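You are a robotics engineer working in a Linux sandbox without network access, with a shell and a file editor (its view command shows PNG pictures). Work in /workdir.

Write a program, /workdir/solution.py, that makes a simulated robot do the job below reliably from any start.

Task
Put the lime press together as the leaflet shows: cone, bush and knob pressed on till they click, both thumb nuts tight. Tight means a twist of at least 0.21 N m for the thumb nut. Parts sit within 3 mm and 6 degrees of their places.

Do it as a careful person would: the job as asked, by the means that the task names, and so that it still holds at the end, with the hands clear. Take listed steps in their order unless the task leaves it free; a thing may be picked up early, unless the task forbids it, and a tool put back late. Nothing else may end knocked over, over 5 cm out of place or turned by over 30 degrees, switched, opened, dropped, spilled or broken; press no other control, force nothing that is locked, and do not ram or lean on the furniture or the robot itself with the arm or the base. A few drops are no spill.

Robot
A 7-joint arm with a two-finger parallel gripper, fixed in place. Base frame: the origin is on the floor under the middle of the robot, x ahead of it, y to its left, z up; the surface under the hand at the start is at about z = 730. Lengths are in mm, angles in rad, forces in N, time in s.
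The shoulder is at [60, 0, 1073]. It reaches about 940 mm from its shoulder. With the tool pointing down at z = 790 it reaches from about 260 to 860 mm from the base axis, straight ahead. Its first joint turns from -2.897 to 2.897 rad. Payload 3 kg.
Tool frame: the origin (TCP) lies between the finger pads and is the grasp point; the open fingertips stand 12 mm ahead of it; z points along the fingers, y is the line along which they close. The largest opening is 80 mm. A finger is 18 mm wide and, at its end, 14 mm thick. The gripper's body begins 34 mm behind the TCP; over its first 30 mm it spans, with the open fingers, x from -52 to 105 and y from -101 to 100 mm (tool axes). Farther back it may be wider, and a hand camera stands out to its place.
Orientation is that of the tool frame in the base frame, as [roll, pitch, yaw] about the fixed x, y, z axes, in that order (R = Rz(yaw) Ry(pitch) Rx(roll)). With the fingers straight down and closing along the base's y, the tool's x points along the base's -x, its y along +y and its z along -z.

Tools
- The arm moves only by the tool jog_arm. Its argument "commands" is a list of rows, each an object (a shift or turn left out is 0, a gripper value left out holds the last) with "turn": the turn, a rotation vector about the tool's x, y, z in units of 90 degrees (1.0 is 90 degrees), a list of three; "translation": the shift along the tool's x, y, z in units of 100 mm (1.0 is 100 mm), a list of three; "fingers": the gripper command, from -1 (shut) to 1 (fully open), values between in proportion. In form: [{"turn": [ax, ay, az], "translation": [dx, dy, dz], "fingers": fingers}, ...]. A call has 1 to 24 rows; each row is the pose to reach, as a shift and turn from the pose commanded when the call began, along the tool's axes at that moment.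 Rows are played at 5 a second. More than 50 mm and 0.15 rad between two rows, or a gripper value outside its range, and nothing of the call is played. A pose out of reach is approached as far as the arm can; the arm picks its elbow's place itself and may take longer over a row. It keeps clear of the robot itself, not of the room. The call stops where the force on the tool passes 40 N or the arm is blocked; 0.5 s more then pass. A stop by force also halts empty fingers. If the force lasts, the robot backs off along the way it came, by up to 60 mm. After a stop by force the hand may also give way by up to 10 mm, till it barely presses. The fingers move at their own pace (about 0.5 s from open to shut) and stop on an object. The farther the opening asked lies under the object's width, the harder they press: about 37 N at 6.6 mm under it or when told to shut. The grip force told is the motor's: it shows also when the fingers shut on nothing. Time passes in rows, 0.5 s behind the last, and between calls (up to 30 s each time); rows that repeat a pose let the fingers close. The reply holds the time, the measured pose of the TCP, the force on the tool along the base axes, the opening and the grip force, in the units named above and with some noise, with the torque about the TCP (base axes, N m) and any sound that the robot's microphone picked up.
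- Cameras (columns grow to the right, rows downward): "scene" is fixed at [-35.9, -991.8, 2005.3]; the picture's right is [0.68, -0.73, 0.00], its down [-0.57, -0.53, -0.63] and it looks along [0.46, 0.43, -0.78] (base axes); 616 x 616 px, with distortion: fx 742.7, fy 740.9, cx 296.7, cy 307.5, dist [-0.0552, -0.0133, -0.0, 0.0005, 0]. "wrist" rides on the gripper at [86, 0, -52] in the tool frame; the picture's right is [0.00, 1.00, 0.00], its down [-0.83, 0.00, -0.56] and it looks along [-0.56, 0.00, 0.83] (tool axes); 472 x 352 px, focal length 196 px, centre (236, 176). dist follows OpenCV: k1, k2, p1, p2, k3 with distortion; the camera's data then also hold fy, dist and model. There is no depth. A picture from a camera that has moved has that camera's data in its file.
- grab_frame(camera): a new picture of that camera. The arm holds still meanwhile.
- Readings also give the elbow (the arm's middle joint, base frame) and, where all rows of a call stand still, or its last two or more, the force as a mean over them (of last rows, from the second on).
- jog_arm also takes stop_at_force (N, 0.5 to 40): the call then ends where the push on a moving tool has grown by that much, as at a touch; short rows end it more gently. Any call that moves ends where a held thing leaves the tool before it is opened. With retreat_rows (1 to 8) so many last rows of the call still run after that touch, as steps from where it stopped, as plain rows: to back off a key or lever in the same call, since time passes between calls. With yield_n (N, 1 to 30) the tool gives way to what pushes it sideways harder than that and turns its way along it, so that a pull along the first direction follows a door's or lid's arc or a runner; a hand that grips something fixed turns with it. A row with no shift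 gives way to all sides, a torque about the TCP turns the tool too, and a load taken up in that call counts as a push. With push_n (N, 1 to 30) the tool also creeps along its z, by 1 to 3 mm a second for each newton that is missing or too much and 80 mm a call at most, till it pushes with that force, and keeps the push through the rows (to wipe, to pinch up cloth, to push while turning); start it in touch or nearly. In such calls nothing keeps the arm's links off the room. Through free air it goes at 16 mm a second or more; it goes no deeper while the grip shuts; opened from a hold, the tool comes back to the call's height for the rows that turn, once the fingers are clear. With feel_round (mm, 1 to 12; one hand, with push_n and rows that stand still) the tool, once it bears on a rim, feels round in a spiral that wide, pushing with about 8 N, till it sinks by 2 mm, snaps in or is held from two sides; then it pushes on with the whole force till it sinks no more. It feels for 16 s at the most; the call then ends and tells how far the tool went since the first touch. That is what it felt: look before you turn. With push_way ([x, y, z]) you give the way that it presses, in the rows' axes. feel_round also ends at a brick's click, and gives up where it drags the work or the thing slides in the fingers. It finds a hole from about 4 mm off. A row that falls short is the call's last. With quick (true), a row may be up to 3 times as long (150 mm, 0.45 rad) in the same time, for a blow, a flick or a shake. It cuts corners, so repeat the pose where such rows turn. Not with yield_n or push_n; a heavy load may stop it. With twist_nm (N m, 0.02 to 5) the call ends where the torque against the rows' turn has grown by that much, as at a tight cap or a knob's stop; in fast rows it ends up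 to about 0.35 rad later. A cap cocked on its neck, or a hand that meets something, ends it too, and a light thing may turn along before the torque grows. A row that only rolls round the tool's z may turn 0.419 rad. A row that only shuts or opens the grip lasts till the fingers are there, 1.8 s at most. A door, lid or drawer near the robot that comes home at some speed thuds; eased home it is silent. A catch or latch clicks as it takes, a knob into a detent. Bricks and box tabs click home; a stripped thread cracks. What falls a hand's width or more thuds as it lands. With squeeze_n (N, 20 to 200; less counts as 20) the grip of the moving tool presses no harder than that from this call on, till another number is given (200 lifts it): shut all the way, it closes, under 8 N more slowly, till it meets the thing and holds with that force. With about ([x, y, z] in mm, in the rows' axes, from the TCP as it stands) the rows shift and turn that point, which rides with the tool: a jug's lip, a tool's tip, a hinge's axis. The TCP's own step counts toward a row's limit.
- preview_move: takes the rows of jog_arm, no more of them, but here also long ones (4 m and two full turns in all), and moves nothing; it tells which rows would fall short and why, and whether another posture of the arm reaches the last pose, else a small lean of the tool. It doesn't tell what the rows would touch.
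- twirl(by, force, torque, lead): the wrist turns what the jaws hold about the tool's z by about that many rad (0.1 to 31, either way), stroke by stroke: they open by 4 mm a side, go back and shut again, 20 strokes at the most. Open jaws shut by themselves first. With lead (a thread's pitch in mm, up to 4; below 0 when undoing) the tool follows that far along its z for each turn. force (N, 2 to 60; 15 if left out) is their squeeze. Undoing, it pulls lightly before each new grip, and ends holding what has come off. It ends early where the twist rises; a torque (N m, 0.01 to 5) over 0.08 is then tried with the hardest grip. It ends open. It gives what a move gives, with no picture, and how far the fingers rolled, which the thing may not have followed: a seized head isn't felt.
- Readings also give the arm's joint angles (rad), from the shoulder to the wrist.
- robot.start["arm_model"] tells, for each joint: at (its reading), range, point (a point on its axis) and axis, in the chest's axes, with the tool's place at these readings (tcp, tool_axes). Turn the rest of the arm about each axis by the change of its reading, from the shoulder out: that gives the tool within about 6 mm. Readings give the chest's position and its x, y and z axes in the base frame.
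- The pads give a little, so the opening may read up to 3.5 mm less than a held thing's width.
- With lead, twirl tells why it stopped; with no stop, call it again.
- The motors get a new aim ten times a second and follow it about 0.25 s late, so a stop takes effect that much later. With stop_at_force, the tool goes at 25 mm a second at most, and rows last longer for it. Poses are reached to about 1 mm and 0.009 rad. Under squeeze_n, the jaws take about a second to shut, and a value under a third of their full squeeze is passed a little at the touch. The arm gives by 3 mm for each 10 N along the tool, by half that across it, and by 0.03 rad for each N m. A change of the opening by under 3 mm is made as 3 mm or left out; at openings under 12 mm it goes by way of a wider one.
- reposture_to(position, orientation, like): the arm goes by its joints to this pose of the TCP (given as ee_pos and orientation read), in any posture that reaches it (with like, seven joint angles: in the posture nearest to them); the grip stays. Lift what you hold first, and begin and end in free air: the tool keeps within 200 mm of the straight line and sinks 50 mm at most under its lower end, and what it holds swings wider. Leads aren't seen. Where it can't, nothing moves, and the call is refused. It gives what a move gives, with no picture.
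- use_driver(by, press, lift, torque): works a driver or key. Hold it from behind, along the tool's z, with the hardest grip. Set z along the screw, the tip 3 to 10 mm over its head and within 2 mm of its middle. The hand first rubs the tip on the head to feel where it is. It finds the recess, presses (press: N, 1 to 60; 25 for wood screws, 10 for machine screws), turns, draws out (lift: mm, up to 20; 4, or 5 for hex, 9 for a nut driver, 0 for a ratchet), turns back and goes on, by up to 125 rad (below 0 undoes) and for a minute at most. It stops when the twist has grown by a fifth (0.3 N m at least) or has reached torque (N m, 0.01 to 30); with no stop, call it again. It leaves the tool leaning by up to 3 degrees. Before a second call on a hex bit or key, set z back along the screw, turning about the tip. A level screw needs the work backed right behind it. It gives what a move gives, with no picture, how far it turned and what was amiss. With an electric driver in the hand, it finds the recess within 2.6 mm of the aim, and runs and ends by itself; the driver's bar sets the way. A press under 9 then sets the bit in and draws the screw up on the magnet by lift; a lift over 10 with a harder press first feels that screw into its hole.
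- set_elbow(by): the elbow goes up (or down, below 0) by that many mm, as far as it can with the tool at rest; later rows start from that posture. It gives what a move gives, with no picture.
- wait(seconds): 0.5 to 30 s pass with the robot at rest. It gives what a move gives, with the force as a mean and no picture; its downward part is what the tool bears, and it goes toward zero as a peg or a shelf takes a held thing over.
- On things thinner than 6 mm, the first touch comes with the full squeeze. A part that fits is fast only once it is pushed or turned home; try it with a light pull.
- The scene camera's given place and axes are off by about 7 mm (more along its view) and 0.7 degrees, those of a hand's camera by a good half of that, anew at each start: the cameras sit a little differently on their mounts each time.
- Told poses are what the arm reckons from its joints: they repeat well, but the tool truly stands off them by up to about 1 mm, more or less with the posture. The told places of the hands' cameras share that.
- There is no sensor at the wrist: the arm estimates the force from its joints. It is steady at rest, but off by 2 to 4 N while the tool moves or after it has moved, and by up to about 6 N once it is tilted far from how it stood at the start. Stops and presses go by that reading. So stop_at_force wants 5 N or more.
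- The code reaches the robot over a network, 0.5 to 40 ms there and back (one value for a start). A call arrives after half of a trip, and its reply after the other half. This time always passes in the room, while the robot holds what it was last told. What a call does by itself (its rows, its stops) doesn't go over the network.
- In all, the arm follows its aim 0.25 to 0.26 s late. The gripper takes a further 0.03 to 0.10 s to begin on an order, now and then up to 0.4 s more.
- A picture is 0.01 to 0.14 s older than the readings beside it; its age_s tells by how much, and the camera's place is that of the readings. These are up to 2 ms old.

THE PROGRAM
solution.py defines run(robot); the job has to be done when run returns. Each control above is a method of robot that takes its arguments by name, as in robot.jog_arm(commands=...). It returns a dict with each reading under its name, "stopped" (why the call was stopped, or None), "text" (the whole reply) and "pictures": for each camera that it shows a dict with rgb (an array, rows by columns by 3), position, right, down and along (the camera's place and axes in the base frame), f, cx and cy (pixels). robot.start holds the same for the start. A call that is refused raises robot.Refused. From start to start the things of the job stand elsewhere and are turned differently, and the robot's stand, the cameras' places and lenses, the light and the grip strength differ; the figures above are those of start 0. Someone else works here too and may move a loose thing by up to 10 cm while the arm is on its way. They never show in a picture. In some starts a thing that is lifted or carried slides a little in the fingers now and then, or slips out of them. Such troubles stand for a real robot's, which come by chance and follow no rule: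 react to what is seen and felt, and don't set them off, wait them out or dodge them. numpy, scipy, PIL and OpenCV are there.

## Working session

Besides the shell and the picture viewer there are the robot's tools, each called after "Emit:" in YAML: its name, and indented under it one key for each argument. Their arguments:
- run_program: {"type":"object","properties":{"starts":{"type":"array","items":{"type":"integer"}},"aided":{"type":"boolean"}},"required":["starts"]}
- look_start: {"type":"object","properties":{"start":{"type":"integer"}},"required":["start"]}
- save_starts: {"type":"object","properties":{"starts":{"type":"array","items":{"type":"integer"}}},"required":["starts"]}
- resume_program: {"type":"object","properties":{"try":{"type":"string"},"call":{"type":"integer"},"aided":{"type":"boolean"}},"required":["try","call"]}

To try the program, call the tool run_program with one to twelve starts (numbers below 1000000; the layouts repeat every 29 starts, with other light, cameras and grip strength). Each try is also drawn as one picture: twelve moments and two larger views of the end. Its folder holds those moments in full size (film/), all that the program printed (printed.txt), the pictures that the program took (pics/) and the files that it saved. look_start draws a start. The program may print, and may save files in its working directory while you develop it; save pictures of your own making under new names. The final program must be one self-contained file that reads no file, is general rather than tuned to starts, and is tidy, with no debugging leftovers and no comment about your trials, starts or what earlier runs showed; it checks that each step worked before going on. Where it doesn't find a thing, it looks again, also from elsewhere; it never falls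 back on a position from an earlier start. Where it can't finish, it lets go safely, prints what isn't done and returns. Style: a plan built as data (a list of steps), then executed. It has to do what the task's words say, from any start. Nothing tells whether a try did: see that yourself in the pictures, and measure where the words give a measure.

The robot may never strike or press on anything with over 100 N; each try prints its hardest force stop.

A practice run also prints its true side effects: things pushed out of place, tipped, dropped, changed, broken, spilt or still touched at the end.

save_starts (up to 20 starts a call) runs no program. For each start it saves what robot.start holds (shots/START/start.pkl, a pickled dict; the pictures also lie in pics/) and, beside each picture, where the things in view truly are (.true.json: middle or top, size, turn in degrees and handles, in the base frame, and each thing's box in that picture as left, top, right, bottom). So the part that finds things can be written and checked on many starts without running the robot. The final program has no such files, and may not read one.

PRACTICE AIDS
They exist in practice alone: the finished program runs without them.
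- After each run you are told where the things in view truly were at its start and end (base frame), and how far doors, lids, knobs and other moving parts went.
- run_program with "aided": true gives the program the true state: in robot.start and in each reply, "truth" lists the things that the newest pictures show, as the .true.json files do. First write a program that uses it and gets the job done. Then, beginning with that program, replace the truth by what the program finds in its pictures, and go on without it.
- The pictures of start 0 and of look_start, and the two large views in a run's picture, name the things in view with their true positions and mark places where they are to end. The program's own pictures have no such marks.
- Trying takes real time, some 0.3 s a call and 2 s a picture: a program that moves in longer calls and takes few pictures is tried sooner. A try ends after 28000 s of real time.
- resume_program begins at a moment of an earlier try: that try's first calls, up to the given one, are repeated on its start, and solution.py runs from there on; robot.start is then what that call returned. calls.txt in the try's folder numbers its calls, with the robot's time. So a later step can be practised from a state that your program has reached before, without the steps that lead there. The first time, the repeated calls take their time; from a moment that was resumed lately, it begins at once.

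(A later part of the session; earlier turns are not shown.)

```bash
cd /workdir; cat build.sh dev/rec.py dev/dbg.py dev/lib.py rec.py dev/sub.py; cat runs/022_start13/notes.txt; ls runs/022_start13
```

```text
#!/bin/sh
# ./build.sh [extra files]: development build;  ./build.sh final: tidy build
cd /workdir
if [ "$1" = final ]; then cat dev/src/*.py | grep -v '^ *note(' > solution.py
else cat dev/src/*.py dev/rec.py dev/dbg.py "$@" > solution.py; fi
python3 -c "import ast;ast.parse(open('solution.py').read())" && wc -l solution.py


# ================= development recorder =================
import pickle as _pk, time as _tm, traceback as _tb
np.set_printoptions(precision=2, suppress=True, linewidth=170)
class _Rec:
    def __init__(s, robot):
        s._r = robot; s.start = robot.start; s.Refused = robot.Refused; s.log = []; s.tag = ''; s.truth = {}; s.npic = 0
        s._keep('start', {}, robot.start)
    def _keep(s, name, kw, r):
        e = dict(r); e.pop('text', None)
        e['pictures'] = {c: {**p, 'rgb': cv2.imencode('.png', p['rgb'])[1]} for c, p in (r.get('pictures') or {}).items()}
        s.log.append((name, kw, e, s.tag))
        if r.get('truth') is not None: s.truth = r['truth']
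    def __getattr__(s, name):
        f = getattr(s._r, name)
        def call(**kw):
            r = f(**kw); s._keep(name, kw, r)
            if name == 'grab_frame': s.npic += 1
            if r.get('stopped') and 'stop_at_force' not in kw and name != 'twirl': print(f'  [{len(s.log)-1}] STOPPED {name}: {r["stopped"]} F={r.get("contact_force")} p={r.get("ee_pos")}')
            if r.get('heard'): print(f'  [{len(s.log)-1}] heard {r["heard"]} in {name}')
            return r
        return call
    def save(s): _pk.dump(s.log, open('rec.pkl', 'wb'))

_R = None; _NOTES = []
_NAMES = {id(CUP):'steel juice cup',id(SIEVE):'pip sieve',id(CONE):'ribbed cone',id(PLUNGER):'plunger',id(BAR):'cross bar',id(BUSH):'guide bush',id(NUT):'thumb nut',id(KNOB):'push knob'}
def _fmt(a):
    if isinstance(a, Body):
        if a.pose is None: return 'None'
        s = f'{a.middle.round(1)} t{tilt_of(a.pose)/DEG:.0f}'
        T = [t for t in _R.truth or [] if t['name'] == _NAMES.get(id(a.shape))]
        if T:
            t = min(T, key=lambda t: norm(t['centre'] - a.middle)); s += f' (true {t["centre"]} t{t["tilt"]})'
        return s
    if isinstance(a, np.ndarray): return str(a.round(2))
    return str(a)
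def note(*a): _NOTES.append(f'[{len(_R.log)-1}] ' + ' '.join(_fmt(x) for x in a))
_print = print
def print(*a):
    _NOTES.append(f'[{len(_R.log)-1}] ## ' + ' '.join(map(str, a)))
    if 'heard' not in str(a[0]): _print(_NOTES[-1][:200])
_run = run
def run(robot):
    global _R
    _R = _Rec(robot); t0 = _tm.process_time()
    try: _run(_R)
    except Exception: _NOTES.append(_tb.format_exc()); raise
    finally:
        _R.save(); _NOTES.append(f'cpu {_tm.process_time()-t0:.0f} pics {_R.npic} calls {len(_R.log)}'); open('notes.txt', 'w').write('\n'.join(_NOTES) + '\n')
import glob, sys, time, pickle
sys.path.insert(0,'/workdir')
for _f in sorted(glob.glob('/workdir/dev/src/*.py')): exec(compile(open(_f).read(),_f,'exec'))
from rec import load, br, sheet, label
np.set_printoptions(precision=2,suppress=True,linewidth=170)
SH={'steel juice cup':CUP,'pip sieve':SIEVE,'ribbed cone':CONE,'plunger':PLUNGER,'cross bar':BAR,'guide bush':BUSH,'thumb nut':NUT,'push knob':KNOB}
class FakeRobot:
    def __init__(s,start): s.start=start
def replay(d,keep=None):
    L=load(d); arm=Arm(FakeRobot(L[0][2])); eye=Eye(arm); P=[]; gap=80
    for i,(n,kw,e,tag) in enumerate(L):
        gap=e.get('finger_gap',gap)
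        if n=='grab_frame' and 'wrist' in e['pictures'] and (keep is None or tag in keep):
            p=Picture(e['pictures']['wrist'],eye,gap); p.tag=tag; p.i=i; p.truth=e.get('truth'); p.gap=gap; P.append(p)
    return L,eye,P
def draw(p,bodies,others=(),scale=2,size=None,at=None):
    im=np.clip(p.colour[:,:,::-1]*215,0,255).astype(np.uint8); im=cv2.resize(im,None,fx=scale,fy=scale,interpolation=cv2.INTER_CUBIC)
    for b in bodies:
        for q in (p.outline(b,[o for o in others if o is not b],spacing=3).pixels+0.5)*scale-0.5: cv2.circle(im,tuple((q*8).round().astype(int)),6,(255,0,255),-1,cv2.LINE_AA,3)
    if size: im=cv2.getRectSubPix(im,(size,size),tuple(map(float,np.clip(p.project(bodies[0].middle if at is None else at),0,p.size)*scale)))
    return im
STANDS={0:(682,-100,0),1:(588.4,446.9,45),3:(588.4,446.9,45),5:(517.7,517.6,45),7:(682,-50,0),9:(682,-150,0),15:(682,0,0),19:(682,-50,0),20:(623.7,482.2,45),23:(553,482.2,45),25:(732,-50,0),27:(411.6,-553,-45)}
def calib(s,tags=('first','survey','cal'),z=.01,keep=None):
    L,eye,P=replay(f'runs/017_start{s}',keep); x,y,a=STANDS[s]; s0=frame((x,y,742),a*DEG*UP)
    site=eye.fit(Body(STAND,s0),(10,10,0,0,0,.05),[p for p in P if p.tag in tags],[],reaches=(12,8,5,3,2,1.5,1.5),calibrate=True)
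    return eye,P,site
def truths(P):
    d={}
    for p in P:
        for t in p.truth or []: d[(t['name'],tuple(t['centre']))]=t
    return list(d.values())
from scipy.spatial import cKDTree
def dimfit(build,dims,items,rounds=4,reach=2,verbose=True):
    """build(**dims)->Shape; dims name->(value,sd); items: (pictures, pose, others, placer, spread)"""
    names=list(dims); x0=np.array([dims[k][0] for k in names],float); sd=np.array([dims[k][1] for k in names],float); x=x0.copy(); poses=[it[1] for it in items]
    for r in range(rounds):
        mk=lambda x:build(**dict(zip(names,x))); sh=mk(x); shs=[mk(x+0.3*e) for e in np.eye(len(x))]; H=np.diag(1/sd**2); g=(x-x0)/sd**2; allm=[]
        for k,(pics,_,others,placer,spread) in enumerate(items):
            eye=pics[0].eye; poses[k]=T=eye.fit(sh,placer(poses[k]),spread,pics,others,reaches=(4,reach,1.5) if r==0 else (1.5,)); Js=[];ms=[];ws=[];Ps=[]
            for p in pics:
                o=p.outline(Body(sh,T),others)
                if len(o.points)<5: continue
                e,q=p.find_edges(o,reach); m=((o.pixels-e)*o.normals).sum(1)-eye.bleed*(o.paints!='hole'); J=[]
                for s2 in shs:
                    o2=p.outline(Body(s2,T),None,spacing=0.7); d,i=cKDTree(np.c_[o2.pixels,3*o2.normals]).query(np.c_[o.pixels,3*o.normals]); J.append(np.where(d<2,((o2.pixels[i]-o.pixels)*o.normals).sum(1)/0.3,0))
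                Pj=[((p.project(apply(placer(T)(0.01*s),o.points))-o.pixels)*o.normals).sum(1)/0.01 for s in np.diag(spread)]
                Js.append(np.transpose(J+Pj)); ms.append(m); ws.append(3*q/(1+(m/0.5)**2)); allm+=list(m[q>.5])
            if not Js: continue
            J=np.vstack(Js); m=np.concatenate(ms); w=np.concatenate(ws); n=len(x); A=J.T*w@J; b=J.T@(w*m); Ai=inv(A[n:,n:]+np.eye(len(spread)))
            H+=A[:n,:n]-A[:n,n:]@Ai@A[n:,:n]; g+=b[:n]-A[:n,n:]@Ai@b[n:]
        x=x-np.linalg.solve(H,g)
    if verbose: print({k:round(float(v),2) for k,v in zip(names,x)},'mad',round(float(np.median(np.abs(allm))),3))
    return mk(x),poses

def cached(s,keep=None):
    L,eye,P=replay(f'runs/017_start{s}',keep); eye.mount,eye.bleed,site,T=pickle.load(open('/workdir/dev/cal017.pkl','rb'))[s]
    return eye,P,site,T
def tbody(t): return Body(SH[t['name']],frame(np.array(t['centre'])-SH[t['name']].middle,t['yaw']*DEG*UP))
def kit():
    return {'push knob':[Part(KNOB,None,'KNOB',38,20,22)],'pip sieve':[Part(SIEVE,None,'SIEVE',58,16,22)],'cross bar':[Part(BAR,None,'BAR',32,8,16.5,round=False)],'ribbed cone':[Part(CONE,None,'CONE',36,12,19)],'guide bush':[Part(BUSH,None,'BUSH',28,15.5,23)],
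      'steel juice cup':[Part(CUP,None,'CUP',58,40,50)],'plunger':[Part(PLUNGER,None,'PLUNGER',10,100,108)],'thumb nut':[Part(NUT,None,'NUT',30,11,15),Part(NUT,None,'NUT',30,11,15)]}
def session(d):
    """replay a full run and recalibrate"""
    L=load(d); arm=Arm(FakeRobot(L[0][2])); eye=Eye(arm); gaps={}; gap=80
    for i,(n,kw,e,tag) in enumerate(L): gap=e.get('finger_gap',gap); gaps[i]=gap
    def pic(i):
        p=Picture(L[i][2]['pictures']['wrist'],eye,gaps[i]); p.truth=L[i][2].get('truth'); p.i=i; return p
    idx=[i for i,l in enumerate(L) if l[0]=='grab_frame']; P=[pic(i) for i in idx[:12]]
    bench=Bench([]); l,pose=Finder(eye,bench).stand(P[:1],742)
    site=eye.fit(Body(STAND,pose),(10,10,0,0,0,.05),P,[],reaches=(12,8,5,3,2,1.5,1.5),calibrate=True)
    return L,eye,pic,site
import pickle, cv2, numpy as np, glob
def load(d):
    L=pickle.load(open(d+'/rec.pkl','rb'))
    for n,kw,e,tag in L:
        for p in e['pictures'].values(): p['rgb']=cv2.imdecode(p['rgb'],1)
    return L
def br(im):
    im=im.astype(np.float32); return np.clip((im/np.percentile(im,99.0))**0.8*255,0,255).astype(np.uint8)
def sheet(ims,cols,out='v/a.png'):
    H=max(i.shape[0] for i in ims); W=max(i.shape[1] for i in ims)
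    ims=[cv2.copyMakeBorder(i,0,H-i.shape[0],0,W-i.shape[1],0) for i in ims]
    while len(ims)%cols: ims.append(ims[0]*0)
    cv2.imwrite(out,np.vstack([np.hstack(ims[i:i+cols]) for i in range(0,len(ims),cols)]))
def label(im,t):
    im=np.ascontiguousarray(im); cv2.putText(im,str(t),(4,16),0,0.5,(0,0,255),1,cv2.LINE_AA); return im
if __name__=='__main__':
    import sys
    L=load(sys.argv[1]); sc=float(sys.argv[2]); cols=int(sys.argv[3])
    idx=[i for i,l in enumerate(L) if l[0]=='grab_frame']
    if len(sys.argv)>4: a,b=map(int,sys.argv[4].split(':')); idx=[i for i in idx if a<=i<=b]
    sheet([label(cv2.resize(br(L[i][2]['pictures']['wrist']['rgb'])[:,:,::-1],None,fx=sc,fy=sc,interpolation=cv2.INTER_CUBIC if sc>1 else cv2.INTER_AREA),f'{i} {L[i][3]}') for i in idx],cols)
def sub(f,a,b):
    f='/workdir/dev/src/'+f; s=open(f).read(); assert s.count(a)>=1,(f,a); open(f,'w').write(s.replace(a,b))
def cut(f,a,b,new):
    f='/workdir/dev/src/'+f; s=open(f).read(); i=s.index(a); j=s.index(b,i+1) if b else len(s); open(f,'w').write(s[:i]+new+s[j:])
[25] find cross bar 0.69 False
[25] find sieve 0.6 False
[25] find cone 0.85 False
[25] find knob 0.76 False
[25] find bush 0.71 False
[25] find plunger 0.68 False
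[25] find cup 0.61 False
[25] find thumb nut 0.71 False
[25] find thumb nut 0.62 False
[29] inspect cup 0.66 [697.2 225.8 772.4] t0 (true [698.0, 226.0, 772.0] t0)
[32] hover 0.54 [-0.4  -0.28  0.  ] cost 0.08 lean 0
[35] gap 56.8
[36] grip [0.56 0.56 0.57] [ 0.35  0.   46.58  0.  ] [-0.51  0.45 46.51  0.  ] [ 0.34  0.45 46.25  0.61]
[39] line up 45 drop 0 cost 0.03
[40] grip [0.6 0.6 0.6] [-0.51  0.45 46.51  0.  ] [-1.08  0.45 46.84  0.  ] [-0.29  0.46 46.62  0.5 ]
[40] track 0.82 [-0.13  0.22] 0.04 rough [-0.17  0.14] dz -0.24 [681.29   0.3 ]
[42] grip [0.58 0.58 0.54] [-1.08  0.45 46.84  0.  ] [-0.99  0.43 46.81  0.  ] [-1.19  0.46 46.94 -0.95]
[42] track 0.83 [0.13 0.14] -0.12 rough [0.15 0.04] dz -0.37 [681.42   0.44]
[44] insert [0. 0.] short by 0.6 [0.2, 1.8, 2.9] off [ 0.49 -0.34]
[53] track 0.62 [ 0.2  -0.14] -0.0 rough [ 0.15 -0.16] dz 0.02 [681.61   0.3 ]
[53] confirm cup [0.64 0.68] [0.   0.14 0.  ] [0.1  0.12 0.41] [681.7   0.4 786.4] t1 (true [682.0, 0.0, 786.0] t0)
[57] inspect sieve 0.81 [487.3  30.1 754.3] t0 (true [488.0, 30.0, 754.0] t0)
[60] hover 0.83 [0.06 0.31 0.  ] cost 0.08 lean 0
[63] gap 56.4
[64] grip [0.71 0.71 0.7 ] [ 0.24  0.   21.94 -0.23] [ 0.38  0.44 20.79 -0.23] [ 0.69  0.42 20.54  0.28]
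[68] line up -45 drop 0 cost 0.21
[69] grip [0.7  0.7  0.69] [ 0.38  0.44 20.79 -0.23] [-0.01  0.31 20.95 -0.23] [ 0.05  0.32 20.89 -0.05]
[69] track 0.63 [-0.05  0.25] -0.03 rough [-0.03  0.16] dz 0.51 [681.57   0.54]
[71] grip [0.71 0.71 0.7 ] [-0.01  0.31 20.95 -0.23] [ 0.27  0.27 20.8  -0.23] [ 0.25  0.27 20.82 -0.28]
[71] track 0.61 [ 0.18 -0.12] 0.15 rough [ 0.19 -0.2 ] dz 0.14 [681.75   0.42]
[73] insert [0.   0.14] short by 1.1 [-0.3, 1.6, 4.0] off [0.1  0.12]
[80] track 0.56 [-0.08 -0.5 ] -0.15 rough [-0.35 -0.36] dz -0.31 [681.67  -0.08]
[80] confirm sieve [0.83 0.83] [-0.07  0.5   0.  ] [-0.11  0.46 -0.14] [681.6   0.4 819.9] t1 (true [682.0, 0.0, 820.0] t0)
[85] inspect cone 0.83 [614.9 254.  761.1] t0 (true [615.0, 254.0, 760.0] t0)
[88] hover 0.83 [-0.44 -0.02  0.  ] cost 0.08 lean 0
[91] gap 34.7
[92] grip [0.68 0.68 0.7 ] [ 0.14 -0.   16.72  0.  ] [-0.02  0.41 16.65  0.  ] [-0.44  0.36 16.36 -2.95]
[96] line up 60 drop 7 cost 2.56
[97] grip [0.73 0.73 0.73] [-0.02  0.41 16.65  0.  ] [ 0.35  0.43 16.31  0.  ] [ 0.29  0.44 16.26 -0.46]
[97] track 0.71 [-0.13  0.29] 0.06 rough [-0.13  0.28] dz 0.25 [681.54   0.22]
[99] grip [0.72 0.71 0.71] [ 0.35  0.43 16.31  0.  ] [ 0.41  0.39 16.26  0.  ] [ 0.17  0.35 16.09 -1.63]
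[99] track 0.75 [-0.31 -0.11] 0.02 rough [-0.26 -0.16] dz -0.57 [681.23   0.11]
[101] insert [-0.07  0.5 ] short by 0.3 [-0.1, 1.2, 1.0] off [-0.37  0.84]
[107] push 14 871.1 [0.1, 0.7, 13.3]             
[108] ##   [108] heard snap in jog_arm
[108] push 20 870.0 [-3.5, 1.1, 19.7]              snap
[113] track 0.62 [0.39 0.1 ] 0.17 rough [0.36 0.05] dz -0.28 [681.62   0.2 ]
[113] confirm cone [0.54 0.65] [-0.38  0.77  0.  ] [-0.43  0.44  2.04] [681.2   0.6 842.8] t3 (true [682.0, 1.0, 840.0] t0)
[117] inspect plunger 0.87 [681.4 360.  804.8] t0 (true [682.0, 360.0, 804.0] t0)
[120] hover 0.78 [-0.24  0.17  0.  ] cost 0.03 lean 0
[124] gap 9.5
[125] grip [0.74 0.74 0.74] [  0.08   0.   103.93   0.11] [ -0.29   0.42 103.31   0.11] [ -0.26   0.43 103.11  -0.15]
[128] line up -75 drop 0 cost 0.02
[129] grip [0.33 0.34 0.33] [ -0.29   0.42 103.31   0.11] [  2.42   0.45 103.11   0.11] [ -5.84   0.8  104.93  -2.6 ]
[129] track 0.53 [-0.23 -0.13] -0.39 rough [-0.25 -0.14] dz 0.21 [681.39   0.07]
[132] insert [-0.37  0.77] short by 27.1 [-0.5, 1.2, 1.7] off [0.38 0.78]
[134] grip [0.32 0.37 0.37] [  2.42   0.45 103.11   0.11] [  3.28   0.41 103.5    0.11] [  7.11   0.27 106.09   3.32]
[134] track 0.55 [-0.   -0.04] 0.08 rough [-0.03  0.01] dz -0.02 [681.39   0.03]
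[137] insert [-0.37  0.77] short by 24.7 [0.4, 0.8, 1.9] off [-0.75  1.38]
[139] grip [0.35 0.36 0.45] [  6.67  -0.12 106.01   0.11] [  8.96  -0.44 105.44   0.11] [  6.7    0.43 115.24   5.24]
[139] track 0.56 [-0.2   0.15] -0.07 rough [-0.23  0.15] dz 0.08 [681.19   0.18]
[142] insert [-0.63  1.74] short by 15.4 [0.5, 2.2, 2.4] off [-0.04 -0.97]
[144] grip [0.35 0.5  0.78] [  6.7    0.43 115.24   5.24] [  7.53   0.49 115.66   5.24] [  6.78   0.41 131.85   2.74]
[144] track 0.55 [ 0.13 -0.03] -0.01 rough [ 0.11 -0.1 ] dz 0.15 [681.32   0.15]
[147] insert [-0.12 -0.19] short by 1.7 [0.1, 1.2, 4.8] off [-0.8   0.57]
[153] track 0.65 [-0.08 -0.14] 0.24 rough [-0.1  -0.09] dz -0.25 [681.24   0.02]
[153] confirm plunger [0.72 0.73] [-0.97 -0.83  0.  ] [-0.95 -0.8   0.43] [680.3  -0.8 884.9] t0 (true [681.0, -1.0, 884.0] t0)
[157] inspect cross bar 0.67 [ 722.1 -196.8  748.6] t0 (true [723.0, -197.0, 748.0] t0)
[161] hover 0.81 [ 0.18 -0.11  0.  ] cost 0.38 lean 0
[165] gap 31.6
[166] grip [0.65 0.65 0.65] [ 0.34  0.   13.35 -0.17] [-0.35  0.41 13.01 -0.17] [-0.36  0.42 12.95 -0.25]
[170] line up -90 drop 9 cost 3.24
[172] grip [0.66 0.66 0.66] [-0.35  0.41 13.01 -0.17] [-0.38  0.42 13.09 -0.17] [-0.39  0.42 13.01 -0.28]
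[174] grip [0.72 0.72 0.72] [-0.39  0.42 13.01 -0.28] [-0.39  0.39 12.98 -0.28] [-0.39  0.39 12.95 -0.31]
[175] track 0.37 [ 0.66 -0.02] -0.08 rough [0.6  0.06] dz -0.67 [681.89  -0.01]
[178] insert [0. 0.] short by 0.1 [1.1, 0.5, -0.4] off [-0.31 -0.42]
< truncated lines 229-336 >
...1]
[396] insert [ 0.01 -1.09] short by 6.1 [1.4, 1.5, 1.9] off [-0.83 -1.26]
[398] grip [0.65 0.65 0.68] [ 1.17  0.44 19.17  0.11] [ 1.12  0.43 19.2   0.11] [ 1.8   0.39 18.95  1.91]
[398] track 0.65 [-0.09  0.07] 0.06 rough [-0.61 -0.18] dz -0.07 [681.06   0.28]
[400] insert [-1.93 -0.59] short by 14.8 [-0.9, 1.2, 0.7] off [-0.95 -0.22]
[402] grip [0.63 0.63 0.68] [ 1.12  0.43 19.2   0.11] [ 1.19  0.45 19.15  0.11] [ 1.8   0.4  18.93  1.82]
[402] track 0.65 [ 0.05 -0.07] -0.12 rough [-0.4  -0.27] dz -0.09 [681.11   0.21]
[404] insert [-1.22 -1.8 ] short by 6.7 [2.4, 1.8, 1.8] off [-0.45 -1.17]
[406] grip [0.64 0.64 0.69] [ 1.19  0.45 19.15  0.11] [ 1.11  0.39 19.17  0.11] [ 1.82  0.37 18.92  1.91]
[406] track 0.66 [ 0.06 -0.18] -0.0 rough [-0.36 -0.42] dz -0.15 [681.17   0.03]
[409] insert [-0.71  0.13] short by 6.2 [2.1, 0.1, 3.2] off [-0.48 -1.06]
[411] grip [0.64 0.64 0.68] [ 1.11  0.39 19.17  0.11] [ 1.07  0.43 19.2   0.11] [ 1.84  0.38 18.91  1.95]
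[411] track 0.65 [-0.09  0.13] 0.05 rough [-0.47 -0.06] dz -0.09 [681.08   0.16]
[414] insert [-0.11 -2.31] short by 6.4 [-0.4, 2.5, 1.9] off [-1.34 -0.57]
[416] grip [0.65 0.65 0.69] [ 1.07  0.43 19.2   0.11] [ 1.06  0.44 19.21  0.11] [ 1.82  0.41 18.93  1.93]
[416] track 0.65 [-0.05 -0.07] 0.02 rough [-0.54 -0.36] dz -0.19 [681.03   0.09]
[418] insert [-1.82  0.62] short by 15.1 [0.7, 1.7, 1.4] off [-1.29 -1.33]
[420] grip [0.64 0.64 0.68] [ 1.06  0.44 19.21  0.11] [ 1.16  0.43 19.13  0.11] [ 1.87  0.4  18.88  1.96]
[420] track 0.65 [0.11 0.04] -0.01 rough [-0.33 -0.25] dz -0.12 [681.15   0.13]
[423] insert [0.5  0.02] short by 6.3 [-1.6, 0.7, 3.0] off [-0.63 -1.19]
[425] grip [0.65 0.65 0.68] [ 1.16  0.43 19.13  0.11] [ 1.1   0.48 19.16  0.11] [ 1.8   0.43 18.91  1.86]
[425] track 0.63 [-0.2   0.09] -0.07 rough [-0.68 -0.13] dz -0.17 [680.95   0.21]
[427] insert [-2.43 -1.68] short by 15.0 [0.0, 2.2, 1.9] off [-1.28 -0.7 ]
[428] ## Trouble: the knob doesn't go into its place
[429] grip [0.63 0.64 0.68] [ 1.1   0.48 19.16  0.11] [ 1.17  0.48 19.12  0.11] [ 1.86  0.42 18.87  1.94]
[429] stage [ 650.74 -238.76  761.62] cost 0.58 tilt 0
[439] inspect knob 0.71 [ 651.1 -238.2  757.2] t0 (true [652.0, -239.0, 757.0] t0)
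[442] hover 0.71 [ 0.41 -0.23  0.  ] cost 0.08 lean 0
[445] gap 36.7
[446] grip [0.71 0.71 0.72] [ 0.19 -0.   21.07  0.  ] [ 0.52  0.42 19.98  0.  ] [ 0.84  0.42 19.86  0.63]
[449] line up 15 drop 1 cost 0.32
[450] grip [0.76 0.77 0.8 ] [ 0.52  0.42 19.98  0.  ] [-0.04  0.46 20.32  0.  ] [ 0.64  0.42 20.13  1.73]
[450] track 0.74 [-0.04 -0.36] -0.48 rough [ 0.25 -0.27] dz -0.1 [680.91  -0.15]
[453] insert [-0.97 -0.83] short by 5.9 [-0.7, 1.4, 2.0] off [ 0.1 -0.6]
[455] grip [0.76 0.76 0.81] [-0.04  0.46 20.32  0.  ] [-0.03  0.47 20.32  0.  ] [ 0.66  0.43 20.12  1.8 ]
[455] track 0.73 [-0.29  0.29] 0.07 rough [0.15 0.27] dz -0.12 [680.62   0.14]
[458] insert [-0.97 -0.83] short by 5.8 [1.8, 3.5, 2.2] off [-0.32 -0.77]
[460] grip [0.78 0.78 0.81] [-0.03  0.47 20.32  0.  ] [-0.1   0.45 20.35  0.  ] [ 0.6   0.42 20.14  1.69]
[460] track 0.72 [ 0.29 -0.25] 0.02 rough [ 0.71 -0.15] dz -0.17 [680.91  -0.11]
[462] insert [-1.93 -1.08] short by 14.4 [-0.5, 0.3, 1.7] off [-1.37 -0.68]
[464] grip [0.77 0.77 0.8 ] [-0.1   0.45 20.35  0.  ] [-0.15  0.46 20.37  0.  ] [ 0.6   0.43 20.14  1.67]
[464] track 0.71 [-0.14  0.08] -0.03 rough [0.32 0.09] dz -0.03 [680.77  -0.03]
[467] insert [-0.   -0.57] short by 5.9 [1.8, 1.9, 3.3] off [-0.61 -1.35]
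[469] grip [0.78 0.78 0.81] [-0.15  0.46 20.37  0.  ] [-0.05  0.47 20.33  0.  ] [ 0.66  0.43 20.11  1.76]
[469] track 0.73 [0.07 0.06] 0.03 rough [ 0.49 -0.03] dz -0.03 [680.84   0.03]
[471] insert [-1.23  0.13] short by 14.4 [0.3, 2.0, 1.8] off [-1.75  0.06]
[473] grip [0.77 0.77 0.8 ] [-0.05  0.47 20.33  0.  ] [-0.1   0.45 20.35  0.  ] [ 0.62  0.43 20.14  1.73]
[473] track 0.72 [-0.06  0.07] -0.02 rough [0.44 0.03] dz -0.13 [680.78   0.1 ]
[475] insert [-0.71 -1.8 ] short by 14.4 [1.3, 0.1, 2.8] off [-1.25 -1.37]
[477] grip [0.76 0.76 0.8 ] [-0.1   0.45 20.35  0.  ] [-0.05  0.46 20.33  0.  ] [ 0.63  0.43 20.12  1.69]
[477] track 0.72 [-0.09 -0.17] 0.07 rough [ 0.42 -0.21] dz -0.15 [680.69  -0.06]
[479] insert [-2.43  0.02] short by 14.4 [0.0, 1.2, 1.9] off [-0.39 -1.03]
[481] grip [0.77 0.77 0.8 ] [-0.05  0.46 20.33  0.  ] [-0.13  0.46 20.35  0.  ] [ 0.61  0.43 20.13  1.69]
[481] track 0.73 [ 0.2  -0.15] -0.08 rough [ 0.66 -0.17] dz -0.12 [680.89  -0.21]
[484] insert [ 0.51 -1.67] short by 5.7 [1.4, 1.7, 1.1] off [-0.55 -0.07]
[486] grip [0.77 0.77 0.8 ] [-0.13  0.46 20.35  0.  ] [-0.03  0.48 20.32  0.  ] [ 0.63  0.44 20.13  1.7 ]
[486] track 0.74 [-0.03  0.23] 0.04 rough [0.45 0.13] dz -0.14 [680.86   0.01]
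[488] insert [-1.82 -2.3 ] short by 14.5 [0.1, 0.2, 2.6] off [-0.99 -1.47]
[490] grip [0.77 0.77 0.8 ] [-0.03  0.48 20.32  0.  ] [-0.17  0.45 20.38  0.  ] [ 0.58  0.44 20.14  1.66]
[490] track 0.72 [ 0.06 -0.12] -0.08 rough [ 0.53 -0.13] dz -0.16 [680.92  -0.11]
[493] insert [-0.11  0.64] short by 5.5 [1.3, -0.6, 1.7] off [-0.23 -0.58]
[494] ## Trouble: the knob doesn't go into its place
[495] grip [0.76 0.76 0.8 ] [-0.17  0.45 20.38  0.  ] [-0.07  0.47 20.34  0.  ] [ 0.64  0.44 20.13  1.73]
[495] stage [651.92 239.72 762.84] cost 0.59 tilt 0
[505] inspect knob 0.81 [652.  240.1 757.4] t0 (true [652.0, 240.0, 757.0] t0)
[508] hover 0.74 [-0.34  0.12  0.  ] cost 0.08 lean 0
[511] gap 36.7
[512] grip [0.62 0.61 0.61] [-0.13  0.   20.89  0.11] [ 0.91  0.42 20.07  0.11] [ 1.26  0.41 19.92  0.82]
[516] line up 120 drop 1 cost 0.32
[517] grip [0.68 0.68 0.69] [ 0.91  0.42 20.07  0.11] [ 0.71  0.34 20.08  0.11] [ 1.11  0.29 19.93  0.99]
[517] track 0.7 [-0.32 -0.24] 0.14 rough [-0.39 -0.23] dz 0.03 [680.6   -0.34]
[520] insert [-0.97 -0.83] short by 5.9 [0.4, 0.4, 2.3] off [ 0.04 -0.51]
[522] grip [0.69 0.68 0.69] [ 0.71  0.34 20.08  0.11] [ 0.7   0.36 20.09  0.11] [ 1.    0.32 19.98  0.9 ]
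[522] track 0.69 [-0.22  0.24] 0.04 rough [-0.29  0.24] dz -0.04 [680.38  -0.1 ]
[525] insert [-0.96 -0.83] short by 6.2 [1.7, -0.4, 1.9] off [-0.57 -0.95]
[527] grip [0.7  0.7  0.71] [ 0.7   0.36 20.09  0.11] [ 0.69  0.35 20.1   0.11] [ 1.03  0.35 19.99  1.12]
[527] track 0.68 [ 0.24 -0.24] -0.15 rough [ 0.23 -0.25] dz -0.06 [680.62  -0.34]
[530] insert [-0.46 -1.69] short by 6.4 [2.1, 2.2, 3.7] off [-0.8  -0.93]
[532] grip [0.68 0.68 0.69] [ 0.69  0.35 20.1   0.11] [ 0.66  0.35 20.12  0.11] [ 1.04  0.33 19.99  1.13]
[532] track 0.69 [-0.04  0.11] 0.02 rough [-0.09  0.04] dz -0.28 [680.58  -0.24]
[534] insert [-1.47  0.03] short by 14.7 [1.1, 1.1, 0.6] off [-1.77 -0.54]
[536] grip [0.71 0.71 0.72] [ 0.66  0.35 20.12  0.11] [ 0.69  0.35 20.1   0.11] [ 1.01  0.37 20.    1.12]
[536] track 0.71 [-0.12  0.11] 0.16 rough [-0.17  0.09] dz -0.14 [680.46  -0.12]
[538] insert [-1.83 -1.33] short by 14.8 [2.0, -0.6, 0.5] off [-1.36 -1.82]
[540] grip [0.71 0.71 0.72] [ 0.69  0.35 20.1   0.11] [ 0.7   0.35 20.09  0.11] [ 1.02  0.38 19.98  1.08]
[540] track 0.67 [0.18 0.07] -0.17 rough [0.11 0.01] dz -0.14 [680.63  -0.06]
[543] insert [-0.1  -0.33] short by 5.8 [1.5, 0.1, 2.0] off [-0.27 -0.39]
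[545] grip [0.69 0.69 0.7 ] [ 0.7   0.35 20.09  0.11] [ 0.72  0.38 20.08  0.11] [ 1.1   0.31 19.94  1.04]
[545] track 0.71 [-0.29  0.09] 0.12 rough [-0.35  0.11] dz 0.02 [680.35   0.03]
[547] insert [-1.4  -2.47] short by 15.0 [1.0, 0.6, 2.8] off [-1.4  -0.57]
[549] grip [0.7  0.7  0.71] [ 0.72  0.38 20.08  0.11] [ 0.66  0.35 20.12  0.11] [ 0.99  0.35 20.02  1.02]
[549] track 0.7 [ 0.2  -0.28] -0.04 rough [ 0.14 -0.27] dz 0.04 [680.54  -0.25]
[552] insert [-0.53  0.81] short by 6.0 [0.5, -2.3, 2.6] off [-0.37 -0.91]
[554] grip [0.68 0.68 0.69] [ 0.66  0.35 20.12  0.11] [ 0.71  0.36 20.09  0.11] [ 1.08  0.29 19.96  0.97]
[554] track 0.67 [-0.18 -0.22] -0.03 rough [-0.23 -0.21] dz -0.07 [680.36  -0.47]
[557] insert [ 0.67 -1.27] short by 6.0 [-0.5, 2.0, 2.7] off [-1.58 -0.65]
[559] grip [0.68 0.68 0.69] [ 0.71  0.36 20.09  0.11] [ 0.67  0.37 20.11  0.11] [ 1.16  0.3  19.93  1.21]
[559] track 0.65 [0.31 0.23] 0.01 rough [0.24 0.22] dz -0.14 [680.67  -0.24]
[561] insert [-2.6  -0.38] short by 14.9 [-0.3, 1.8, 2.1] off [-1.24 -1.14]
[562] ## Trouble: the knob doesn't go into its place
[563] grip [0.71 0.71 0.73] [ 0.67  0.37 20.11  0.11] [ 0.7   0.35 20.1   0.11] [ 1.06  0.37 19.98  1.17]
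[563] stage [ 651.55 -239.24  762.6 ] cost 0.58 tilt 0
[573] inspect knob 0.75 [ 651.9 -239.6  757.1] t0 (true [652.0, -240.0, 757.0] t0)
[576] hover 0.75 [-0.14  0.28  0.  ] cost 0.08 lean 0
[579] gap 36.7
[580] grip [0.68 0.67 0.71] [ 0.22  0.   21.18 -0.11] [ 0.09  0.4  20.03 -0.11] [ 0.59  0.39 19.87  1.24]
[584] line up -30 drop 1 cost 0.32
[585] grip [0.68 0.68 0.75] [ 0.09  0.4  20.03 -0.11] [-0.36  0.48 20.15 -0.11] [ 0.54  0.32 19.85  2.02]
[585] track 0.72 [-0.2   0.68] -0.12 rough [0.18 0.36] dz 0.09 [680.47   0.44]
[588] insert [-0.97 -0.83] short by 6.2 [4.2, 2.0, 3.3] off [-0.25 -0.49]
[590] grip [0.71 0.71 0.76] [-0.36  0.48 20.15 -0.11] [-0.34  0.47 20.15 -0.11] [ 0.38  0.37 19.92  1.78]
[590] track 0.72 [ 0.19 -0.2 ] 0.01 rough [ 0.57 -0.26] dz -0.24 [680.66   0.24]
[593] insert [-0.97 -0.83] short by 6.0 [1.1, 0.3, 1.8] off [-0.56 -0.49]
[595] grip [0.73 0.73 0.77] [-0.34  0.47 20.15 -0.11] [-0.4   0.47 20.17 -0.11] [ 0.29  0.39 19.96  1.68]
[595] track 0.72 [-0.04 -0.05] -0.03 rough [ 0.32 -0.21] dz -0.02 [680.62   0.18]
[597] insert [-1.83 -0.33] short by 14.7 [-0.4, -0.3, 4.0] off [-1.11 -1.66]
[599] grip [0.74 0.74 0.77] [-0.4   0.47 20.17 -0.11] [-0.55  0.47 20.24 -0.11] [ 0.12  0.41 20.03  1.45]
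[599] track 0.71 [ 0.01 -0.03] 0.0 rough [ 0.34 -0.14] dz -0.27 [680.63   0.15]
[602] insert [-0.1  -1.33] short by 5.8 [1.5, 3.1, 2.4] off [-0.71 -0.7 ]
[604] grip [0.72 0.72 0.77] [-0.55  0.47 20.24 -0.11] [-0.41  0.48 20.18 -0.11] [ 0.35  0.37 19.92  1.75]
[604] track 0.7 [-0.06 -0.01] -0.02 rough [ 0.26 -0.18] dz -0.21 [680.56   0.14]
[606] insert [-0.46  0.04] short by 14.5 [1.8, -0.1, 1.5] off [-2.1  -0.67]
[608] grip [0.72 0.72 0.76] [-0.41  0.48 20.18 -0.11] [-0.36  0.48 20.15 -0.11] [ 0.36  0.37 19.92  1.77]
[608] track 0.71 [0.02 0.22] -0.01 rough [0.37 0.03] dz -0.01 [680.58   0.36]
[610] insert [-1.47 -1.69] short by 14.2 [1.9, 2.5, 0.0] off [-0.46 -0.74]
[612] grip [0.72 0.72 0.76] [-0.36  0.48 20.15 -0.11] [-0.44  0.49 20.19 -0.11] [ 0.24  0.4  19.96  1.57]
[612] track 0.72 [ 0.23 -0.14] -0.03 rough [ 0.52 -0.24] dz -0.2 [680.81   0.22]
[614] insert [-1.4   0.81] short by 14.5 [0.3, 1.7, 2.2] off [-1.08 -1.13]
[616] grip [0.74 0.74 0.77] [-0.44  0.49 20.19 -0.11] [-0.43  0.48 20.18 -0.11] [ 0.18  0.39 19.99  1.45]
[616] track 0.73 [-0.08 -0.24] 0.06 rough [ 0.25 -0.32] dz -0.22 [680.73  -0.02]
[618] insert [-0.53 -2.47] short by 14.7 [0.2, -0.1, 4.0] off [-0.69 -0.52]
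[620] grip [0.71 0.71 0.76] [-0.43  0.48 20.18 -0.11] [-0.36  0.48 20.15 -0.11] [ 0.36  0.36 19.91  1.7 ]
[620] track 0.71 [0.08 0.08] -0.02 rough [ 0.47 -0.01] dz -0.17 [680.81   0.06]
[622] insert [-2.61 -1.25] short by 14.6 [1.2, 0.7, 0.9] off [-1.15 -0.98]
[624] grip [0.74 0.74 0.78] [-0.36  0.48 20.15 -0.11] [-0.25  0.46 20.28 -0.11] [ 0.45  0.39 20.05  1.49]
[624] track 0.71 [-0.15  0.34] 0.0 rough [0.26 0.19] dz -0.12 [680.67   0.4 ]
[627] insert [ 0.67 -0.39] short by 5.7 [0.1, -0.8, 2.3] off [-0.2  -0.34]
[628] ## Trouble: the knob doesn't go into its place
[629] grip [0.72 0.72 0.76] [-0.25  0.46 20.28 -0.11] [-0.15  0.44 20.23 -0.11] [ 0.63  0.37 19.97  1.67]
[629] stage [651.53 239.66 762.73] cost 0.59 tilt 0
[631] ##   [631] STOPPED jog_arm: stopped in row 4: the held thing left the tool; the commanded pose is now the measured one F=[0.1, 1.3, 1.0] p=[651.4, 239.8, 827.4]
[631] ##   [631] heard thud in jog_arm
[631] ## Trouble while recovering: the knob slipped out of the fingers
[638] find knob 0.78 False
[642] inspect knob 0.77 [650.4 240.7 757.5] t0 (true [651.0, 241.0, 757.0] t0)
[645] hover 0.74 [0.01 0.28 0.  ] cost 0.08 lean 0
[648] gap 36.4
[649] grip [0.62 0.63 0.63] [-0.37 -0.   21.45  0.  ] [ 0.75  0.4  20.62  0.  ] [ 1.07  0.38 20.49  0.61]
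[653] line up 120 drop 1 cost 0.32
[654] grip [0.67 0.67 0.69] [ 0.75  0.4  20.62  0.  ] [ 0.64  0.33 20.58  0.  ] [ 1.1   0.29 20.42  1.04]
[654] track 0.69 [ 0.15 -0.47] 0.2 rough [ 0.09 -0.43] dz 0.1 [680.82  -0.07]
[657] insert [-0.96 -0.83] short by 5.9 [0.5, 0.5, 2.6] off [-0.29 -0.45]
[659] grip [0.69 0.69 0.69] [ 0.64  0.33 20.58  0.  ] [ 0.61  0.36 20.6   0.  ] [ 1.08  0.27 20.43  1.05]
[659] track 0.71 [-0.38  0.02] 0.0 rough [-0.45  0.  ] dz -0.17 [680.44  -0.05]
[662] insert [-0.96 -0.83] short by 6.0 [0.8, 2.1, 2.7] off [-0.45 -1.16]
[664] grip [0.69 0.7  0.7 ] [ 0.61  0.36 20.6   0.  ] [ 0.59  0.38 20.61  0.  ] [ 0.94  0.34 20.49  0.92]
[664] track 0.69 [-0.01  0.15] -0.15 rough [-0.05  0.15] dz -0.07 [680.43   0.1 ]
[667] insert [-0.47 -1.7 ] short by 6.1 [2.0, 2.2, 3.8] off [-0.76 -1.04]
[669] grip [0.67 0.67 0.7 ] [ 0.59  0.38 20.61  0.  ] [ 0.69  0.32 20.55  0.  ] [ 1.    0.31 20.45  0.91]
[669] track 0.67 [-0.09 -0.34] 0.1 rough [-0.14 -0.36] dz -0.04 [680.33  -0.24]
[671] insert [-1.46  0.04] short by 14.6 [0.8, -0.1, 1.4] off [-1.97 -0.38]
[673] grip [0.7  0.71 0.73] [ 0.69  0.32 20.55  0.  ] [ 0.64  0.35 20.58  0.  ] [ 0.97  0.34 20.47  0.94]
[673] track 0.69 [0.23 0.18] -0.06 rough [0.2  0.16] dz -0.02 [680.57  -0.06]
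[675] insert [-1.83 -1.33] short by 14.7 [0.6, 1.2, 3.4] off [-0.88 -0.86]
[677] grip [0.69 0.69 0.71] [ 0.64  0.35 20.58  0.  ] [ 0.62  0.33 20.59  0.  ] [ 1.01  0.31 20.47  1.06]
[677] track 0.68 [ 0.02 -0.04] 0.09 rough [-0.05 -0.04] dz -0.07 [680.59  -0.1 ]
[680] insert [-0.1  -0.33] short by 5.7 [-0.1, 1.0, 2.4] off [-0.43 -0.81]
[682] grip [0.68 0.68 0.7 ] [ 0.62  0.33 20.59  0.  ] [ 0.63  0.37 20.58  0.  ] [ 0.97  0.33 20.47  0.89]
[682] track 0.67 [-0.09 -0.05] -0.07 rough [-0.15 -0.06] dz -0.07 [680.5   -0.16]
[684] insert [-1.4  -2.47] short by 14.7 [-0.1, 1.8, 2.1] off [-1.47 -1.04]
[686] grip [0.66 0.66 0.67] [ 0.63  0.37 20.58  0.  ] [ 0.67  0.32 20.56  0.  ] [ 1.03  0.3  20.45  1.04]
[686] track 0.7 [0.12 0.12] 0.01 rough [0.07 0.11] dz -0.02 [680.62  -0.03]
[689] insert [-0.52  0.81] short by 6.1 [1.9, 0.6, 2.1] off [-0.42 -1.14]
[691] grip [0.69 0.69 0.7 ] [ 0.67  0.32 20.56  0.  ] [ 0.63  0.33 20.59  0.  ] [ 1.15  0.25 20.4   1.14]
[691] track 0.68 [-0.47 -0.29] 0.05 rough [-0.56 -0.33] dz -0.21 [680.15  -0.32]
[694] insert [ 0.67 -1.27] short by 5.9 [1.7, 1.7, 1.7] off [-1.16 -0.64]
[696] grip [0.66 0.66 0.69] [ 0.63  0.33 20.59  0.  ] [ 0.68  0.38 20.56  0.  ] [ 1.04  0.33 20.44  0.99]
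[696] track 0.68 [0.49 0.01] 0.01 rough [0.39 0.03] dz 0.04 [680.64  -0.31]
[698] insert [-2.61 -0.4 ] short by 14.7 [-1.1, 1.3, 2.2] off [-1.59 -0.5 ]
[699] ## Trouble: the knob doesn't go into its place
[700] grip [0.7  0.7  0.73] [ 0.68  0.38 20.56  0.  ] [ 0.67  0.31 20.57  0.  ] [ 1.03  0.32 20.46  1.08]
[700] stage [ 651.51 -239.23  763.07] cost 0.59 tilt 0
[707] ## Not done: knob
cpu 135 pics 177 calls 708
calls.txt
film
film.png
notes.txt
pics
printed.txt
rec.pkl
solution.py
```

```bash
cd /workdir; cat runs/022_start20/notes.txt | head -90
```

```text
[25] find cross bar 0.82 False
[25] find sieve 0.53 False
[25] find cone 0.81 False
[25] find knob 0.81 False
[25] find bush 0.77 False
[25] find plunger 0.73 False
[25] find cup 0.56 False
[25] find thumb nut 0.65 False
[25] find thumb nut 0.59 False
[31] inspect cup 0.62 [404.  795.5 772. ] t0 (true [403.0, 796.0, 772.0] t0)
[34] hover 0.6 [ 0.2  -0.29  0.  ] cost 2.35 lean 28
[37] gap 57.1
[38] grip [0.66 0.76 0.77] [21.74  0.   41.04 28.02] [21.69 -0.48 39.72 28.02] [20.28 -0.31 39.73 27.39]
[40] grip [0.75 0.75 0.75] [20.5  -0.19 39.88 28.02] [19.87  0.02 40.11 28.02] [19.23 -0.42 39.58 25.97]
[40] stage [390.67 501.76 787.24] cost 1.08 tilt 0
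[50] inspect cup 0.61 [391.6 501.8 772.5] t0 (true [391.0, 502.0, 772.0] t0)
[53] hover 0.64 [ 0.28 -0.15  0.  ] cost 0.08 lean 0
[56] gap 57.4
[57] grip [0.52 0.52 0.54] [-0.51 -0.   46.36  0.  ] [-1.93 -0.27 46.89  0.  ] [-1.74 -0.37 45.98 -0.65]
[61] line up 120 drop 0 cost 0.04
[62] grip [0.64 0.64 0.62] [-1.93 -0.27 46.89  0.  ] [-1.72 -0.27 46.85  0.  ] [-1.25 -0.32 46.75  0.26]
[62] track 0.75 [-0.19  0.18] 0.29 rough [-0.18  0.51] dz -0.37 [623.72 481.59]
[64] grip [0.6  0.6  0.58] [-1.72 -0.27 46.85  0.  ] [-1.63 -0.27 46.79  0.  ] [-0.81 -0.36 46.6   0.39]
[64] track 0.74 [0.33 0.23] 0.05 rough [0.36 0.45] dz -0.43 [623.78 481.99]
[66] insert [0. 0.] short by 0.0 [-0.3, -0.6, -0.7] off [-0.29  0.09]
[74] track 0.58 [ 0.43 -0.16] -0.46 rough [ 0.07 -0.12] dz 0.36 [624.2  482.19]
[74] confirm cup [0.51 0.52] [ 0.79 -0.52  0.  ] [ 1.13 -0.01  0.58] [625.3 482.2 786.6] t1 (true [624.0, 482.0, 786.0] t0)
[78] inspect sieve 0.84 [534.9 384.4 754.3] t0 (true [534.0, 385.0, 754.0] t0)
[81] hover 0.81 [-0.24 -0.26  0.  ] cost 0.07 lean 0
[84] gap 57.1
[85] grip [0.71 0.71 0.71] [-0.1   0.   21.89  0.  ] [-0.71 -0.49 21.01  0.  ] [-0.66 -0.49 20.97  0.07]
[88] line up 120 drop 0 cost 0.18
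[89] grip [0.72 0.72 0.73] [-0.71 -0.49 21.01  0.  ] [-1.13 -0.46 21.18  0.  ] [-1.17 -0.46 21.2  -0.04]
[89] track 0.66 [-0.56  0.18] 0.56 rough [-0.64  0.7 ] dz -0.35 [623.68 481.92]
[91] grip [0.69 0.69 0.69] [-1.13 -0.46 21.18  0.  ] [-1.06 -0.47 21.16  0.  ] [-1.16 -0.47 21.23 -0.16]
[91] track 0.72 [0.06 0.06] -0.11 rough [0.08 0.2 ] dz 0.14 [623.67 482.01]
[93] insert [ 0.8  -0.52] short by 0.8 [-1.7, 1.1, 2.0] off [ 0.92 -0.49]
[100] track 0.59 [-0.07 -0.24] -0.09 rough [-0.21 -0.32] dz 0.24 [623.79 481.79]
[100] confirm sieve [0.77 0.81] [ 1.39 -1.52  0.  ] [ 1.51 -1.5   0.49] [625.3 480.3 820.5] t2 (true [625.0, 481.0, 820.0] t0)
[105] inspect cone 0.83 [302.5 667.  760.9] t0 (true [302.0, 668.0, 760.0] t0)
[108] hover 0.81 [ 0.03 -0.34  0.  ] cost 0.08 lean 0
[111] gap 34.6
[112] grip [0.78 0.76 0.76] [-0.05  0.   16.58  0.11] [-2.41 -0.22 16.4   0.11] [-2.38 -0.2  16.38  0.16]
[116] line up 45 drop 7 cost 2.59
[117] grip [0.76 0.76 0.76] [-2.41 -0.22 16.4   0.11] [-1.97 -0.35 16.29  0.11] [-1.74 -0.35 16.33  1.09]
[117] track 0.77 [0.11 0.25] -0.08 rough [-0.06  0.36] dz -0.38 [623.69 482.04]
[119] grip [0.77 0.77 0.78] [-1.97 -0.35 16.29  0.11] [-1.79 -0.29 16.18  0.11] [-1.33 -0.36 16.37  2.39]
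[119] track 0.77 [0.86 0.1 ] -0.04 rough [1.04 0.18] dz 0.34 [624.22 482.72]
[121] insert [ 1.39 -1.52] short by 1.6 [-1.5, 0.4, 2.3] off [ 1.66 -1.5 ]
[127] push 14 871.2 [-2.7, -1.0, 13.9]             
[128] ##   [128] heard snap in jog_arm
[128] push 20 870.3 [-5.0, -3.1, 21.2]              snap
[133] track 0.67 [-0.65 -0.66] -0.13 rough [-0.72 -0.55] dz 0.38 [624.23 481.8 ]
[133] confirm cone [0.55 0.7 ] [ 1.68 -0.46  0.  ] [ 1.71 -0.72  2.39] [625.9 481.1 843.1] t4 (true [625.0, 482.0, 840.0] t0)
[133] ## Trouble: the cone doesn't sit in its place
[138] inspect cone 0.6 [625.2 480.9 843. ] t5 (true [625.0, 482.0, 840.0] t0)
[141] hover 0.57 [ 0.28  0.52 -0.03] cost 1.17 lean 0
[144] gap 34.0
[145] grip [0.49 0.51 0.52] [ 0.6   0.   20.59  2.44] [-1.39 -0.26 22.65  2.44] [-1.57 -0.15 23.16  4.64]
[148] line up 135 drop 1 cost 0.79
[149] grip [0.47 0.48 0.47] [-1.39 -0.26 22.65  2.44] [-1.6  -0.32 22.88  2.44] [-1.6  -0.21 23.26  4.65]
[149] track 0.73 [-0.91  0.32] -0.15 rough [-0.92  0.48] dz -0.01 [623.35 481.38]
[151] grip [0.47 0.48 0.48] [-1.6  -0.32 22.88  2.44] [-1.92 -0.22 23.08  2.44] [-1.74 -0.21 23.18  3.76]
[151] track 0.74 [0.38 0.11] 0.2 rough [0.17 0.18] dz 0.19 [623.55 481.72]
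[154] insert [ 1.39 -1.52] short by 0.2 [0.6, -1.3, -0.7] off [ 0.35 -0.7 ]
[160] push 14 870.4 [-2.5, -2.8, 14.7]             
[161] push 20 870.3 [-3.1, -2.3, 20.9]              
[162] push 25 870.3 [-3.1, -3.3, 24.6]               
[163] push 30 870.2 [-5.1, -4.5, 28.8]                
[164] push 30 870.1 [-5.4, -2.9, 30.8]                 
[165] ## Trouble: the cone didn't click
[170] inspect cone 0.58 [625.9 482.  842.9] t5 (true [626.0, 483.0, 840.0] t0)
[173] hover 0.71 [-0.03  0.71 -0.05] cost 1.18 lean 0
[176] gap 34.0
[177] grip [0.36 0.37 0.3 ] [ 0.6   0.   21.01  1.01] [ 1.5  -0.48 21.68  1.01] [-9.48 -0.07 23.41 -9.36]
[180] line up -45 drop 2 cost 1.05
[181] grip [0.37 0.4  0.48] [ 1.5  -0.48 21.68  1.01] [ 1.64 -0.49 21.67  1.01] [-11.69  -0.15  22.   -22.47]
[181] track 0.65 [ 0.93 -0.38] -0.18 rough [ 1.06 -0.44] dz 0.47 [624.47 482.11]
[183] grip [0.41 0.44 0.44] [-11.69  -0.15  22.   -22.47] [-11.5   -0.21  21.97 -22.47] [ -3.27  -0.65  19.86 -18.56]
[183] track 0.47 [-2.8  -0.62] 0.41 rough [-3.05 -0.87] dz -0.31 [622.92 479.69]
[186] insert [ 1.39 -1.52] short by 1.9 [-1.1, -2.8, 4.1] off [ 0.91 -0.59]
[192] push 14 870.5 [2.2, -1.6, 14.1]             
[193] push 20 870.1 [0.5, -1.0, 20.2]              
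[194] push 25 869.9 [1.7, -2.0, 24.2]               
[195] push 30 869.6 [1.7, -2.7, 29.6]                
[196] push 30 869.6 [1.6, -2.8, 29.7]                 
[197] ## Trouble: the cone didn't click
[202] inspect cone 0.52 [631.1 484.  843. ] t54 (true [629.0, 484.0, 842.0] t33)
[205] hover 0.59 [-0.4   0.29 -0.32] cost 4.4 lean 0
[208] gap 34.6
```

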